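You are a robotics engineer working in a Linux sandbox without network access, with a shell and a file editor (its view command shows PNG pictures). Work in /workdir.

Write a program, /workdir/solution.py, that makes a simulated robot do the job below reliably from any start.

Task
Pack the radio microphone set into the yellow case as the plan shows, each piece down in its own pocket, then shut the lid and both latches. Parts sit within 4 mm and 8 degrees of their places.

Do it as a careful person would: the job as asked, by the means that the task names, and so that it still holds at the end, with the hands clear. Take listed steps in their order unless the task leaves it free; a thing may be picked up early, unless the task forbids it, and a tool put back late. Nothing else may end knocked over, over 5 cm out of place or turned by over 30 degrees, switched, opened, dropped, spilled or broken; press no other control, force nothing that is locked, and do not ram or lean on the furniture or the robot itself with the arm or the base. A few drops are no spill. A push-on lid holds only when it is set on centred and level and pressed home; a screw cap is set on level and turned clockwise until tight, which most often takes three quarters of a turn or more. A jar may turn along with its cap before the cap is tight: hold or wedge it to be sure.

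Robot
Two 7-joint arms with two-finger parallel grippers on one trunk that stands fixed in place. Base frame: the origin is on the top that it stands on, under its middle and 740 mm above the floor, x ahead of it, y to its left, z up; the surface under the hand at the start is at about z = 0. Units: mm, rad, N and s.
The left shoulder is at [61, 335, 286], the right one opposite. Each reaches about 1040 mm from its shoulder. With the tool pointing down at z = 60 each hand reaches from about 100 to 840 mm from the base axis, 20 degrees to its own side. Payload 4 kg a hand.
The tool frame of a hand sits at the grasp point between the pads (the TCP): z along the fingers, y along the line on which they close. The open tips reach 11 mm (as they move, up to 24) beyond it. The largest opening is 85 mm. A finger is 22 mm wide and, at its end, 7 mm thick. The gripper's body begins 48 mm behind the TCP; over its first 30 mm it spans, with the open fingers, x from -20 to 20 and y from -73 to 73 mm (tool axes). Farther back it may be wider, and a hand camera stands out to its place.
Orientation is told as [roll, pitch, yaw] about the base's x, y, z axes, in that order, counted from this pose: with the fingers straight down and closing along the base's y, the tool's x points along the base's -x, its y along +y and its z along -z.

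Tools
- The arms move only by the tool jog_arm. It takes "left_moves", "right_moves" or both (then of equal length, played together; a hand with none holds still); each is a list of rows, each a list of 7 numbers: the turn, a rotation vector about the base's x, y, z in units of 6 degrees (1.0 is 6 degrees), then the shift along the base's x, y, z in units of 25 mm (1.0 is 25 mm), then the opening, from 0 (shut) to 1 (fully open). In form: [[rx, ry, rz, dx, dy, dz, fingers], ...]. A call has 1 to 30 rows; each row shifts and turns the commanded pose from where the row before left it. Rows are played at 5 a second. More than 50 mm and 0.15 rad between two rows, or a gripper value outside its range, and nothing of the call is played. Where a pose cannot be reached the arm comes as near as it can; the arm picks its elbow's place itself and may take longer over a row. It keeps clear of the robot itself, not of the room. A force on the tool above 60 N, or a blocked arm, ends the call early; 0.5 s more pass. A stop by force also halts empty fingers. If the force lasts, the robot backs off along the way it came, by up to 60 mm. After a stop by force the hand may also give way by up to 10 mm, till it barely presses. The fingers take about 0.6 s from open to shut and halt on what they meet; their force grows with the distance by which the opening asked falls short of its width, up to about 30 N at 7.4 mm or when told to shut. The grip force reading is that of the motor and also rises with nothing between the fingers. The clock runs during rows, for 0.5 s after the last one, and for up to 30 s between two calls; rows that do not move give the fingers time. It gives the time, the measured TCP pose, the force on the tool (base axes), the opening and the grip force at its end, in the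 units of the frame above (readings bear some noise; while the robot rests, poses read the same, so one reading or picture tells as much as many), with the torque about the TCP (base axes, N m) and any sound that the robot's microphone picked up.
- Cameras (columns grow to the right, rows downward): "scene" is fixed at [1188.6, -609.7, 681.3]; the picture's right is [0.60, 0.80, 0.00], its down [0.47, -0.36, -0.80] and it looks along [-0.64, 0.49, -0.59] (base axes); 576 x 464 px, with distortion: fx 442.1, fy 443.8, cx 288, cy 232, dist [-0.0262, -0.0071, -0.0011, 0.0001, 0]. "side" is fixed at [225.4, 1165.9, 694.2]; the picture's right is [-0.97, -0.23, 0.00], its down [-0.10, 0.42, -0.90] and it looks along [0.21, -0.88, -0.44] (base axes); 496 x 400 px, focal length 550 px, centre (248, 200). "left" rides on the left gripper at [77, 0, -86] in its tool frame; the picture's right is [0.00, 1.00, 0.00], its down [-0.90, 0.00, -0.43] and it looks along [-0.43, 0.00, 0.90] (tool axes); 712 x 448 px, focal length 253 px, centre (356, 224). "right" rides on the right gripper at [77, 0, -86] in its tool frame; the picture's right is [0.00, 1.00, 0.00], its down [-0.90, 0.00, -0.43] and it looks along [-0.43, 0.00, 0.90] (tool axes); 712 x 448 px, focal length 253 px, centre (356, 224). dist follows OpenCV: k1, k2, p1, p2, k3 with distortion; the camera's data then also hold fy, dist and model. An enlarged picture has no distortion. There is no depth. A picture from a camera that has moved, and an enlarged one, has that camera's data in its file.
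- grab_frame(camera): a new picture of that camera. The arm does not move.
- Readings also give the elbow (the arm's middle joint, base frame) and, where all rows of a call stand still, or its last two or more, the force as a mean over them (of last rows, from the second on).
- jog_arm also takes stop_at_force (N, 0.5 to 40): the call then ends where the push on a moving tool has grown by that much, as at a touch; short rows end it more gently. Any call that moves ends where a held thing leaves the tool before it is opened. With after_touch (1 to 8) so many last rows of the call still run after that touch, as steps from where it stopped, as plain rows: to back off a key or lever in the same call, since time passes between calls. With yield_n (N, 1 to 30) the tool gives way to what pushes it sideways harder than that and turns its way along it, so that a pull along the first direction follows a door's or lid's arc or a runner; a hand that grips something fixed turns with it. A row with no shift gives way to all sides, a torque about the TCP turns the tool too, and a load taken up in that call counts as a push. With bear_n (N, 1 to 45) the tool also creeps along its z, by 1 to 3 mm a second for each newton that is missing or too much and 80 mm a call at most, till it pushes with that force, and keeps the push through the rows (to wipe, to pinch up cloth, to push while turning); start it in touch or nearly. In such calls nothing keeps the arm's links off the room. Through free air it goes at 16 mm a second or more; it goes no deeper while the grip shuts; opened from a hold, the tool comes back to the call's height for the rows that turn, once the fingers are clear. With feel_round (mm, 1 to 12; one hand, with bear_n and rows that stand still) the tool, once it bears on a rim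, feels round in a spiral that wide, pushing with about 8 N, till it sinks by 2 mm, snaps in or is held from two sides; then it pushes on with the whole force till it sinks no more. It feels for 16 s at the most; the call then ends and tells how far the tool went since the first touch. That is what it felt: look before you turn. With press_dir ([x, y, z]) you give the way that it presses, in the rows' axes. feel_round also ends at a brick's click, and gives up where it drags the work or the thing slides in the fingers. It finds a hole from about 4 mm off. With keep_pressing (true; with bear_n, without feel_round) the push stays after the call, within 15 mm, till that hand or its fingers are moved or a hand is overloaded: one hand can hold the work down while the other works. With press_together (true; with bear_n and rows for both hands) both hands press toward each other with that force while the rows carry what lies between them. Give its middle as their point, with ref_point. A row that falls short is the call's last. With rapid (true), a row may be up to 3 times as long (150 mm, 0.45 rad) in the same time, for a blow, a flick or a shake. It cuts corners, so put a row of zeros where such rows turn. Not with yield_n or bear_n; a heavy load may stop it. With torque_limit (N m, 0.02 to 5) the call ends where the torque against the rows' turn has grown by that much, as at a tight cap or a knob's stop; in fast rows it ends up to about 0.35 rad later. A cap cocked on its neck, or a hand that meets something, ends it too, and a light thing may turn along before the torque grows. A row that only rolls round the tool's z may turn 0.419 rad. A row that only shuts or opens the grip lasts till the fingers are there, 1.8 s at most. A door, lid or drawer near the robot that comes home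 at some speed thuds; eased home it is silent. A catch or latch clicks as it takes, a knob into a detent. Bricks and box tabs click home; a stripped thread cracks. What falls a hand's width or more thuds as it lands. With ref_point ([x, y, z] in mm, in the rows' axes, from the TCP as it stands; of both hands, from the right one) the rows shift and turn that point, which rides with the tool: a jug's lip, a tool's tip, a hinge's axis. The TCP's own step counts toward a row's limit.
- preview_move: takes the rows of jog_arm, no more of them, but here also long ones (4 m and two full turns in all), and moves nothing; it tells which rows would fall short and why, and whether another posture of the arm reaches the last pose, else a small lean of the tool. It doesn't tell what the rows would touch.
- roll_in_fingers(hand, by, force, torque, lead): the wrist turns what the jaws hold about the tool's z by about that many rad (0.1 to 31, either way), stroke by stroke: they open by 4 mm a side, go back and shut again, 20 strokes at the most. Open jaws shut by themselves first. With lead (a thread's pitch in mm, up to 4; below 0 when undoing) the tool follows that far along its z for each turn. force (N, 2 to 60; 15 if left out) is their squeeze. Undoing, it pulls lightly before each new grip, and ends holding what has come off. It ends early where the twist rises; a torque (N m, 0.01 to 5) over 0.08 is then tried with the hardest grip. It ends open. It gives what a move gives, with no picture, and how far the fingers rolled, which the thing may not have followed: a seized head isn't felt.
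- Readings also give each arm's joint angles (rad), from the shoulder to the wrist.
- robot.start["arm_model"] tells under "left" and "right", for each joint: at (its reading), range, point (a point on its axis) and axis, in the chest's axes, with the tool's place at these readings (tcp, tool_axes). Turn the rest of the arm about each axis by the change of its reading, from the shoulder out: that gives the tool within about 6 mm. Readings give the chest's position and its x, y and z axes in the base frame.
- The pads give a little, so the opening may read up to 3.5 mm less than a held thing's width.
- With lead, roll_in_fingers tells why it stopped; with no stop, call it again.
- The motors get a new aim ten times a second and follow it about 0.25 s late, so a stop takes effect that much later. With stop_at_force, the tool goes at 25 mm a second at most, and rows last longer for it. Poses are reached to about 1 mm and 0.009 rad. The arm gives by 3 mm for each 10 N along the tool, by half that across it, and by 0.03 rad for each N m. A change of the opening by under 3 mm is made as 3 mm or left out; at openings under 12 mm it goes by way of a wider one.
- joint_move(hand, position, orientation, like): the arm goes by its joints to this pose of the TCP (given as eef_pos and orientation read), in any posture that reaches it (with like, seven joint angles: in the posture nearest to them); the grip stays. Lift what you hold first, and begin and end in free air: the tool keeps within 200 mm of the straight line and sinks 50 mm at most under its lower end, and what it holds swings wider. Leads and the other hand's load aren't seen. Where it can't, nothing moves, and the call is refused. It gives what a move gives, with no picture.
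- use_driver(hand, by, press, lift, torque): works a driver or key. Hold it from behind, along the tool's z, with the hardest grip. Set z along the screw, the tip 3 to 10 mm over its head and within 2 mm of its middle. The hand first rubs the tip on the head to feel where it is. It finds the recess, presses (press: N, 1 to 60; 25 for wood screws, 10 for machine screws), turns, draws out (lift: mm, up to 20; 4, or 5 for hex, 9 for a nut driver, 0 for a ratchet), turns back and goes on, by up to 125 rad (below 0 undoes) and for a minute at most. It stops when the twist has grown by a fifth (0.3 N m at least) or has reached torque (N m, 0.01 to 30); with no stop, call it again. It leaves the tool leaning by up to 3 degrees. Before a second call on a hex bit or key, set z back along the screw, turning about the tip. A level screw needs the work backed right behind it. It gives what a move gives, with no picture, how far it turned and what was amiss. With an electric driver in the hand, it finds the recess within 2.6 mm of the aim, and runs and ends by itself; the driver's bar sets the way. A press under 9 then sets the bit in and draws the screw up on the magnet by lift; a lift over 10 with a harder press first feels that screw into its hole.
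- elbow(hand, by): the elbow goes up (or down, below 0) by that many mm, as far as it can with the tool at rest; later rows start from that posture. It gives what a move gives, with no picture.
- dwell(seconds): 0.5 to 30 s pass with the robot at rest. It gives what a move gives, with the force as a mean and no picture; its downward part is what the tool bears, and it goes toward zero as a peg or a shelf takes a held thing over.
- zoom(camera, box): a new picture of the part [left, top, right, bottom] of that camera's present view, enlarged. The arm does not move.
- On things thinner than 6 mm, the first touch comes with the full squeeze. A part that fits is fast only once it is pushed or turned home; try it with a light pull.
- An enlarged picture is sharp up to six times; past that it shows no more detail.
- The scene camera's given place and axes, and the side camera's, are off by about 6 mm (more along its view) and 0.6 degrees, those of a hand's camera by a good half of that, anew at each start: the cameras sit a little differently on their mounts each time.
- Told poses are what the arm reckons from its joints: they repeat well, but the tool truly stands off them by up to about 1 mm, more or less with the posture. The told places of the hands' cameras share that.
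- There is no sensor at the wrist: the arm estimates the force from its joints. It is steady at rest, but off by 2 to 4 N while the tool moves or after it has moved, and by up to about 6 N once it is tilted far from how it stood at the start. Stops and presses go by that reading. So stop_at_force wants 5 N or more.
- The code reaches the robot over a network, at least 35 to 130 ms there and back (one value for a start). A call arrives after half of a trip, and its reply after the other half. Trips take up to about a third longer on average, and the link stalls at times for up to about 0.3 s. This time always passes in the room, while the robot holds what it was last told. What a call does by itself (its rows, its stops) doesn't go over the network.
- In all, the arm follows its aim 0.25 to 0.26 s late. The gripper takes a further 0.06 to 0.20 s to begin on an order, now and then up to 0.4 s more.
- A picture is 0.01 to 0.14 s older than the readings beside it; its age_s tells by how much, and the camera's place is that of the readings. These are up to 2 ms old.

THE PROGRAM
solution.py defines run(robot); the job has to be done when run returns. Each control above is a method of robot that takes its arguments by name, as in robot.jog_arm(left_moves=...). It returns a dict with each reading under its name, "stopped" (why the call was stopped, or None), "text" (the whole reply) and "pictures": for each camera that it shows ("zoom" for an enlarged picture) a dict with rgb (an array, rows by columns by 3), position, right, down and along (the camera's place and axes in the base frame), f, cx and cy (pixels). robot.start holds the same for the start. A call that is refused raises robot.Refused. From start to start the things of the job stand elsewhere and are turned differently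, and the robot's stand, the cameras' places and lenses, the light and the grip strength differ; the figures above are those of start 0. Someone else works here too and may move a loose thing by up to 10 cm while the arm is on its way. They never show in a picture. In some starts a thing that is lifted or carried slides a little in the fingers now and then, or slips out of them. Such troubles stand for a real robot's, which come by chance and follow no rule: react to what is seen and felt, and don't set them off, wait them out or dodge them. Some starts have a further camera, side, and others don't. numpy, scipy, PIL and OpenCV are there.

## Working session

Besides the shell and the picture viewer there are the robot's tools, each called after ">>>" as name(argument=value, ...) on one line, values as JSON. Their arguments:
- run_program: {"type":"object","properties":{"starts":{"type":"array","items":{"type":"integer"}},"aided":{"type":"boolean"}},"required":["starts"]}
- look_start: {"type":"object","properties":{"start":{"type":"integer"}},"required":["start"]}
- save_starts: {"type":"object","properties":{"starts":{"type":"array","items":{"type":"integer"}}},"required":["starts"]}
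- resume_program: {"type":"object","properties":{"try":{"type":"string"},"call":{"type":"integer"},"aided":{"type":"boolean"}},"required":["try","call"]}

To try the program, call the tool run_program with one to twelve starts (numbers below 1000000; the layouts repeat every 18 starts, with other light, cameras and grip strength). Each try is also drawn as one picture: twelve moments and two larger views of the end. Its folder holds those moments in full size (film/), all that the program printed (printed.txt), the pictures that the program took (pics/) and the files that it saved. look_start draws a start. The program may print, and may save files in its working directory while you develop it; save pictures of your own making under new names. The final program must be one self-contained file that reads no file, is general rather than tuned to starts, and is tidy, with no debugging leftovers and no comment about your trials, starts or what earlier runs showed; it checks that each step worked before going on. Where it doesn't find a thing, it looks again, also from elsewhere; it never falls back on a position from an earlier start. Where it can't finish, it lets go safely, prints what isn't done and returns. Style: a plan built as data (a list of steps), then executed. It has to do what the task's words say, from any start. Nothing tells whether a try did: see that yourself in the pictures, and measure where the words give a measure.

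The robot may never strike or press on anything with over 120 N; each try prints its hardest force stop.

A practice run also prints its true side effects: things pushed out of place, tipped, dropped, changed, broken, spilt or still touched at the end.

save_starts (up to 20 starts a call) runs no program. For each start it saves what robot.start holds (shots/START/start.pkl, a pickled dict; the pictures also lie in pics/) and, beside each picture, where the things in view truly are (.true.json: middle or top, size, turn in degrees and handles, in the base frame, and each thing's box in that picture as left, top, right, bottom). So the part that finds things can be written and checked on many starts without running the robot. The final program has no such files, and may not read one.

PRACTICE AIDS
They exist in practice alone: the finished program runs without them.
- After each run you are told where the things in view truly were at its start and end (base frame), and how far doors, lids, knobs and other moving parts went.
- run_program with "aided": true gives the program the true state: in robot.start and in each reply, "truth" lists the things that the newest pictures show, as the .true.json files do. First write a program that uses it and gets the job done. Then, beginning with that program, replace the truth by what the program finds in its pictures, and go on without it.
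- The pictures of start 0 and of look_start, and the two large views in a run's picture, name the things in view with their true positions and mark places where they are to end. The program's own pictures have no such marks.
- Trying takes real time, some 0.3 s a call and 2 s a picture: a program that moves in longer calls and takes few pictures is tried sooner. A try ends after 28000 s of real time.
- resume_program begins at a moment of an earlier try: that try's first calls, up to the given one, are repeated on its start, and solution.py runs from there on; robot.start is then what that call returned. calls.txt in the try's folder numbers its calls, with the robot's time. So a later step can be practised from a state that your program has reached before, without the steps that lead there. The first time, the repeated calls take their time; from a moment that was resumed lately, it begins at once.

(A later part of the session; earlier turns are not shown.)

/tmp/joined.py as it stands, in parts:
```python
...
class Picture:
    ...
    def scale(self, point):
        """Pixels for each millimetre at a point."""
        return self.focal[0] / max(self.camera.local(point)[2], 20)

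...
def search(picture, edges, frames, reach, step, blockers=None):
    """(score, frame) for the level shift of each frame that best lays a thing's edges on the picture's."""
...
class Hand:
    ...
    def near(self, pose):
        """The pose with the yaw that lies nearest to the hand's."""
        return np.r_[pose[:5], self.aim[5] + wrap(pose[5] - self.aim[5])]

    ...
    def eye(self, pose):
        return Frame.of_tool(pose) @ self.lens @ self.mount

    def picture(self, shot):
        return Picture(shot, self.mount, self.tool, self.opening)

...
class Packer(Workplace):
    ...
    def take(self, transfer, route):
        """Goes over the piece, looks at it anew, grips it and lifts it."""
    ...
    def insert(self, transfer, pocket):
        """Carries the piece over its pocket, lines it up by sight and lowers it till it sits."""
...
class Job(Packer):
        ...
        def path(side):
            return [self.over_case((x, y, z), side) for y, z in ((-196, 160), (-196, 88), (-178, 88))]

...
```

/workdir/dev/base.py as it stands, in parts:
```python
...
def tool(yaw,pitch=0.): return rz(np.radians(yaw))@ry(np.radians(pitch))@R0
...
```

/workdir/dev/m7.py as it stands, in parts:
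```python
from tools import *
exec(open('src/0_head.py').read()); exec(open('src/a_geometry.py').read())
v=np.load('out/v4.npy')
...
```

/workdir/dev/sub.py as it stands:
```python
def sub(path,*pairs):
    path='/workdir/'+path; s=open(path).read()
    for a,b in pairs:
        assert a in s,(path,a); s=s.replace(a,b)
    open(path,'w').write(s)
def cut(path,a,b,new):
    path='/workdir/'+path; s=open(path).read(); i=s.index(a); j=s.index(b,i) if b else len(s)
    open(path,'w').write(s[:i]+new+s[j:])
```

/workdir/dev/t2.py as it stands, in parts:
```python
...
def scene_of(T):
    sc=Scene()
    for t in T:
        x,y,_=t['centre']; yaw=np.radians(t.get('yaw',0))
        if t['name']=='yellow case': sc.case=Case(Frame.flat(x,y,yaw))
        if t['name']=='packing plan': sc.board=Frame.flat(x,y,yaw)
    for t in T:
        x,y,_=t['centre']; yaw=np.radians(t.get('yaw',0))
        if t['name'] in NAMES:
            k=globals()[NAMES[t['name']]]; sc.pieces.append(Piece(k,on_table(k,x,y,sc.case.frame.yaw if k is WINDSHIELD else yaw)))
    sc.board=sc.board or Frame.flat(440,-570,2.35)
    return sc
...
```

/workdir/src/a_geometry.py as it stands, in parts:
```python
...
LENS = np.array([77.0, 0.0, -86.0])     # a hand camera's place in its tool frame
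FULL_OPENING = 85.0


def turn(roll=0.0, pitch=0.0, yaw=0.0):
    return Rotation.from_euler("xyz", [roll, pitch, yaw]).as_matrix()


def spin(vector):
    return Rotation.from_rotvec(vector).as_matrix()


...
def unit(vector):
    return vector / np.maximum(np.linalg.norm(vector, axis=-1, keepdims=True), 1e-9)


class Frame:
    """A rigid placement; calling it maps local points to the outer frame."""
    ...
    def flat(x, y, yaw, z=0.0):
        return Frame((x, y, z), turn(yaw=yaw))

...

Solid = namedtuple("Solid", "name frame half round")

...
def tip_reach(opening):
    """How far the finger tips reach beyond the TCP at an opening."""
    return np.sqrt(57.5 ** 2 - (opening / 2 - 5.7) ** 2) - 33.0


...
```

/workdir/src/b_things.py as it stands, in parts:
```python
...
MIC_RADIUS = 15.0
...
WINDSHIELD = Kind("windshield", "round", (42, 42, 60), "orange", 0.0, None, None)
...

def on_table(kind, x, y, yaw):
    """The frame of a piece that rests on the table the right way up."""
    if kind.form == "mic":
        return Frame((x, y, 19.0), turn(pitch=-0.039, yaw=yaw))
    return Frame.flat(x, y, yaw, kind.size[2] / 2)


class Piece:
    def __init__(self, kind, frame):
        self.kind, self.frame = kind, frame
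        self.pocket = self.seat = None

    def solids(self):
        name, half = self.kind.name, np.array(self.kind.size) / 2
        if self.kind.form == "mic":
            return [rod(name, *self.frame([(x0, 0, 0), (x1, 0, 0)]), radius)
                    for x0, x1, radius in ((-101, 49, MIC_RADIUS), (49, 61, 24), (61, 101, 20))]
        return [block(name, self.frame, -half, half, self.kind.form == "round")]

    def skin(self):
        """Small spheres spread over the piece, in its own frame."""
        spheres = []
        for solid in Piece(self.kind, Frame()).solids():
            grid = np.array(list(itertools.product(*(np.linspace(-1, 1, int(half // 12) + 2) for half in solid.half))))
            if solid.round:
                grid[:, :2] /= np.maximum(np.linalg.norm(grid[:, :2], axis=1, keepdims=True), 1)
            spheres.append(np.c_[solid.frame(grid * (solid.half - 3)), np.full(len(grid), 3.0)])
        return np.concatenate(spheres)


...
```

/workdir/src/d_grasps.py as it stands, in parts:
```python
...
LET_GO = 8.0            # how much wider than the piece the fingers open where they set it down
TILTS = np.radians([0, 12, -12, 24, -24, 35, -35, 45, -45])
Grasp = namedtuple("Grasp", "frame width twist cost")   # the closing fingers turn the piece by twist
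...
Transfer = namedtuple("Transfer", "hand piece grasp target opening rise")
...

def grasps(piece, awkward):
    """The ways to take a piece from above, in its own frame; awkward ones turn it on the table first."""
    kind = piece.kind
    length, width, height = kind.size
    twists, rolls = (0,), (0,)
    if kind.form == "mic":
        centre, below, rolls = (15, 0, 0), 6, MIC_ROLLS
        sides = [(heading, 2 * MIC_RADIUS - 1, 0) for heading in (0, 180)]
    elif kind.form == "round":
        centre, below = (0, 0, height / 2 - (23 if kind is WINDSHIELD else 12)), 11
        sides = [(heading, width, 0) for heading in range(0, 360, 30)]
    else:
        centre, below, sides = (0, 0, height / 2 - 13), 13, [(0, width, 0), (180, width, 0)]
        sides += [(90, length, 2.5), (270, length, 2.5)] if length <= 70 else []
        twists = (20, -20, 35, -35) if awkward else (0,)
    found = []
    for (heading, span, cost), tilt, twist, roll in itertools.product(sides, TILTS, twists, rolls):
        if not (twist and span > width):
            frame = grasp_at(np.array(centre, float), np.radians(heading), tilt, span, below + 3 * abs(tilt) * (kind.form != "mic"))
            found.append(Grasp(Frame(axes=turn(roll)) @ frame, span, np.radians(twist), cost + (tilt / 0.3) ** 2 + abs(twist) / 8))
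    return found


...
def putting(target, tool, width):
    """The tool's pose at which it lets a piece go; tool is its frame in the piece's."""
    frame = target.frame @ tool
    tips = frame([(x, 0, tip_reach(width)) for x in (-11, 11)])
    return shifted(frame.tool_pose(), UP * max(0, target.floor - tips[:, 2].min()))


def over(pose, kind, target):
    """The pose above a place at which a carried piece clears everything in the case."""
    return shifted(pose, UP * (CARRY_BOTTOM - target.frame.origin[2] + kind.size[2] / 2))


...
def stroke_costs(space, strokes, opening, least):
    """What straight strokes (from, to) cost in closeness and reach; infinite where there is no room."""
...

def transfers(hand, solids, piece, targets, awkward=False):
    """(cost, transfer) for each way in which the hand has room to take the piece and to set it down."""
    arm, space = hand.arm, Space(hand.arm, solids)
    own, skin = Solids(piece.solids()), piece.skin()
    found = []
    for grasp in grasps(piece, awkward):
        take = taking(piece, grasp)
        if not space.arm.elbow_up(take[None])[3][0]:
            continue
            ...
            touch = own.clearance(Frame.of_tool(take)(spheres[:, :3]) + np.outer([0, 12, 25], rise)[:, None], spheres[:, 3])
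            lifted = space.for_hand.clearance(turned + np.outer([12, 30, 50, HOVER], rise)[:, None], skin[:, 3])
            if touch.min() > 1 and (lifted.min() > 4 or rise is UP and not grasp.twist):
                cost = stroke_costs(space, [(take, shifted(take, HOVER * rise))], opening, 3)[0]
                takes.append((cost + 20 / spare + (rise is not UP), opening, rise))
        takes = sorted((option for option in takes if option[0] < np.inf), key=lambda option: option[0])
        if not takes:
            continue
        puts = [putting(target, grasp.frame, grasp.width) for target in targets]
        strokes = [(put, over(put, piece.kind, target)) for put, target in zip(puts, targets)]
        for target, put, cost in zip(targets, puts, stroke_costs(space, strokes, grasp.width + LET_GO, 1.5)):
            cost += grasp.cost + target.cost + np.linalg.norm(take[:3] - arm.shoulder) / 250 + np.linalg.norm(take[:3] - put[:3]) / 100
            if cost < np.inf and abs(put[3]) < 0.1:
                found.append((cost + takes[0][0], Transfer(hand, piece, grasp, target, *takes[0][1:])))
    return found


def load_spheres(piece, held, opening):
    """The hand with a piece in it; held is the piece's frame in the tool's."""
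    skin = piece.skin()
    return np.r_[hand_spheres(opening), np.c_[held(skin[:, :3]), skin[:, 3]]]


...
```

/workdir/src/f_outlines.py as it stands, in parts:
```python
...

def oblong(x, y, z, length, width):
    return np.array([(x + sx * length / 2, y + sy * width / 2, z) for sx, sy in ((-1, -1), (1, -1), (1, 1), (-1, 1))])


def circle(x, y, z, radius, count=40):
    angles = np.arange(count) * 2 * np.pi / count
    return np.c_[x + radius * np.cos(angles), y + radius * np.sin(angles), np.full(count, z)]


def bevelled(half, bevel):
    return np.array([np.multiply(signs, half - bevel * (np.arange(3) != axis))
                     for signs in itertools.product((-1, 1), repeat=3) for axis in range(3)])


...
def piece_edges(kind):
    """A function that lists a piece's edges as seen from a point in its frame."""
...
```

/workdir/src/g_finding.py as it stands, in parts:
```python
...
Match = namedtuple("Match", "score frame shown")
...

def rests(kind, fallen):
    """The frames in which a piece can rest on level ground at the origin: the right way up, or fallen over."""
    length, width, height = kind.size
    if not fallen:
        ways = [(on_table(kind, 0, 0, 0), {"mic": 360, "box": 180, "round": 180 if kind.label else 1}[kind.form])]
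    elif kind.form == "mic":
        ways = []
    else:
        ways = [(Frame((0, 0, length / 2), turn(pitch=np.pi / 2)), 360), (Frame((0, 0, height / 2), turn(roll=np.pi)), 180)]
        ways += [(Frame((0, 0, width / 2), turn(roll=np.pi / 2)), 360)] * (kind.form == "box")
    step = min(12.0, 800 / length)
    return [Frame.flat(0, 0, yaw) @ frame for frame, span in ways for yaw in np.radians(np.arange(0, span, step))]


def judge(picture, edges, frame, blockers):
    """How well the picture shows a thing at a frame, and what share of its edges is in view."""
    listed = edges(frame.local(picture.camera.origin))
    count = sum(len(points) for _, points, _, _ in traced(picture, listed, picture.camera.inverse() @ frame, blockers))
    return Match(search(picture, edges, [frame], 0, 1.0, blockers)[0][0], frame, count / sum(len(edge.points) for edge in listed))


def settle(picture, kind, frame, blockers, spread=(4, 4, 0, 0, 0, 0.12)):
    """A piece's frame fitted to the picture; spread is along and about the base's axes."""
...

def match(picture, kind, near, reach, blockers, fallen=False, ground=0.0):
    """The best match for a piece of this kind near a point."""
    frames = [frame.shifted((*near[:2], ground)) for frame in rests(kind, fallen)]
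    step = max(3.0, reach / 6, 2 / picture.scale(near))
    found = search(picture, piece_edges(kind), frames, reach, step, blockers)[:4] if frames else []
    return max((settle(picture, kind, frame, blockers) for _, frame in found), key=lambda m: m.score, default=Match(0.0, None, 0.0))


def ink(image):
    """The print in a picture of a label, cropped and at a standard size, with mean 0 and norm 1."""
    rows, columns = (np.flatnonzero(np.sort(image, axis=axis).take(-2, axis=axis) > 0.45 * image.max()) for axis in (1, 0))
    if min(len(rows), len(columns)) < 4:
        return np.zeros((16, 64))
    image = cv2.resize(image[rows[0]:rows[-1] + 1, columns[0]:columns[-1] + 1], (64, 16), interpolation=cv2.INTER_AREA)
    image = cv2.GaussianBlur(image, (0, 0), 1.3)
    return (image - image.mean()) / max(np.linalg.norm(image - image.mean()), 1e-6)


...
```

```bash
cd /workdir && python - <<'E'
import sys; sys.path.insert(0,'dev')
from sub import *
# ---- things
cut('src/b_things.py','def on_table(','class Piece:','''def rests(kind):
    """Each way in which a piece can rest on the table: its frame there, and the quarter turns that stand it up."""
    length, width, height = kind.size
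    if kind.form == "mic":
        return [(Frame((0, 0, 19), turn(pitch=-0.039)), 0)]
    ways = [(height, 0, 0, 0), (length, 0, 90, 1), (length, 0, -90, 1), (height, 180, 0, 2)]
    ways += [(width, roll, 0, 1 if length <= WIDEST_GRIP else 2) for roll in (90, -90) if kind.form == "box"]
    return [(Frame((0, 0, tall / 2), turn(*np.radians([roll, pitch]))), turns) for tall, roll, pitch, turns in ways]


''')
sub('src/b_things.py',('''        self.pocket = self.seat = None

''','''        self.pocket = self.seat = None

    @property
    def turns(self):
        """The quarter turns that stand it up; 3 if it lies on other things."""
        return next((turns for frame, turns in rests(self.kind)
                     if frame.axes[2] @ self.frame.axes[2] > 0.998 and abs(frame.origin[2] - self.frame.origin[2]) < 2), 3)

'''))
sub('src/a_geometry.py',('FULL_OPENING = 85.0\n','FULL_OPENING, WIDEST_GRIP = 85.0, 70.0\n'))
# ---- grasps
sub('src/d_grasps.py',('''    """The ways to take a piece from above, in its own frame; awkward ones turn it on the table first."""
''','''    """The ways to take a piece from above, in its own frame; awkward ones turn it on the table first."""
    if piece.turns:
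        return fallen_grasps(piece)
'''),('if length <= 70 else','if length <= WIDEST_GRIP else'),
('def grasps(piece, awkward):','''def fallen_grasps(piece):
    """The ways to take a piece however it lies, in its own frame."""
    kind, up = piece.kind, piece.frame.axes[2]
    size = np.array([2 * MIC_RADIUS] * 3 if kind.form == "mic" else kind.size, float)
    centre = np.array([15.0 * (kind.form == "mic"), 0, 0])
    found = []
    for axis, sign, tilt, short in itertools.product((0, 1, 2) if kind.form == "box" else (1,), (1, -1), TILTS, (-6, 0, 4, 10)):
        if size[axis] <= WIDEST_GRIP and abs(up[axis]) < 0.65:
            across = sign * np.eye(3)[axis]
            along = spin(tilt * across) @ unit(across * (up @ across) - up)
            tip = centre - along * max(short, np.abs(along) @ size / 2 - 48 + short)
            frame = Frame(tip - along * tip_reach(size[axis]), np.c_[np.cross(across, along), across, along])
            found.append(Grasp(frame, size[axis], 0.0, (tilt / 0.6) ** 2 + 3 * abs(up[axis]) + short / 3 + 2))
    return found


def grasps(piece, awkward):'''))
cut('src/d_grasps.py','        puts = [putting(','def load_spheres(','''        for cost, target, put in placings(space, piece.kind, grasp.frame, grasp.width, targets):
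            cost += grasp.cost + np.linalg.norm(take[:3] - arm.shoulder) / 250 + np.linalg.norm(take[:3] - put[:3]) / 100
            found.append((cost + takes[0][0], Transfer(hand, piece, grasp, target, *takes[0][1:])))
    return found


''')
sub('src/d_grasps.py',('def transfers(','''def placings(space, kind, tool, width, targets, least=1.5):
    """(cost, target, pose) for each target at which a hand has room to set a piece down; tool is its frame in the piece's."""
    def upright(target):
        _, across, along = (target.frame.axes @ tool.axes)[2]
        return abs(across) < 0.35 and along < -0.6

    targets = list(filter(upright, targets))
    if not targets:
        return []
    puts = [putting(target, tool, width) for target in targets]
    costs = stroke_costs(space, [(put, over(put, kind, target)) for put, target in zip(puts, targets)], width + LET_GO, least)
    falls = [put[2] - target.frame(tool.origin)[2] for put, target in zip(puts, targets)]
    return [(cost + target.cost + fall, target, put) for cost, target, put, fall in zip(costs, targets, puts, falls) if cost < np.inf and fall < 4]


def transfers('''),
('''    tips = frame([(x, 0, tip_reach(width)) for x in (-11, 11)])''','''    tips = frame(oblong(0, 0, tip_reach(width), 22, width + 14))'''))
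cut('src/f_outlines.py','def oblong(','def bevelled(','')
sub('src/a_geometry.py',('Solid = namedtuple(','''def oblong(x, y, z, length, width):
    return np.array([(x + sx * length / 2, y + sy * width / 2, z) for sx, sy in ((-1, -1), (1, -1), (1, 1), (-1, 1))])


def circle(x, y, z, radius, count=40):
    angles = np.arange(count) * 2 * np.pi / count
    return np.c_[x + radius * np.cos(angles), y + radius * np.sin(angles), np.full(count, z)]


Solid = namedtuple('''))
# ---- finding
cut('src/g_finding.py','def rests(','def judge(','')
cut('src/g_finding.py','def match(','def ink(','''def match(picture, kind, near, reach, blockers, fallen=False):
    """The best match for a piece of this kind that stands on the table near a point, or that lies there."""
    span = 360 if fallen or kind.form == "mic" else 180 if kind.text else 1
    yaws = np.radians(np.arange(0, span, min(12.0, 800 / kind.size[0])))
    ways = [frame for frame, turns in rests(kind) if bool(turns) == fallen and frame.axes[2, :2].sum() < 0.5]
    frames = [Frame.flat(*near[:2], yaw) @ frame for frame in ways for yaw in yaws]
    step = max(3.0, reach / 6, 2 / picture.scale(near))
    found = search(picture, piece_edges(kind), frames, reach, step, blockers)[:4 + 4 * fallen] if frames else []
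    return max((settle(picture, kind, frame, blockers) for _, frame in found), key=lambda m: m.score, default=Match(0.0, None, 0.0))


''')
sub('dev/t2.py',("on_table(k,x,y,sc.case.frame.yaw if k is WINDSHIELD else yaw)","Frame.flat(x,y,sc.case.frame.yaw if k is WINDSHIELD else yaw)@rests(k)[0][0]"))
E
grep -n "on_table" src/*.py dev/debug.py dev/watches.py
```

```text
(no output)
```

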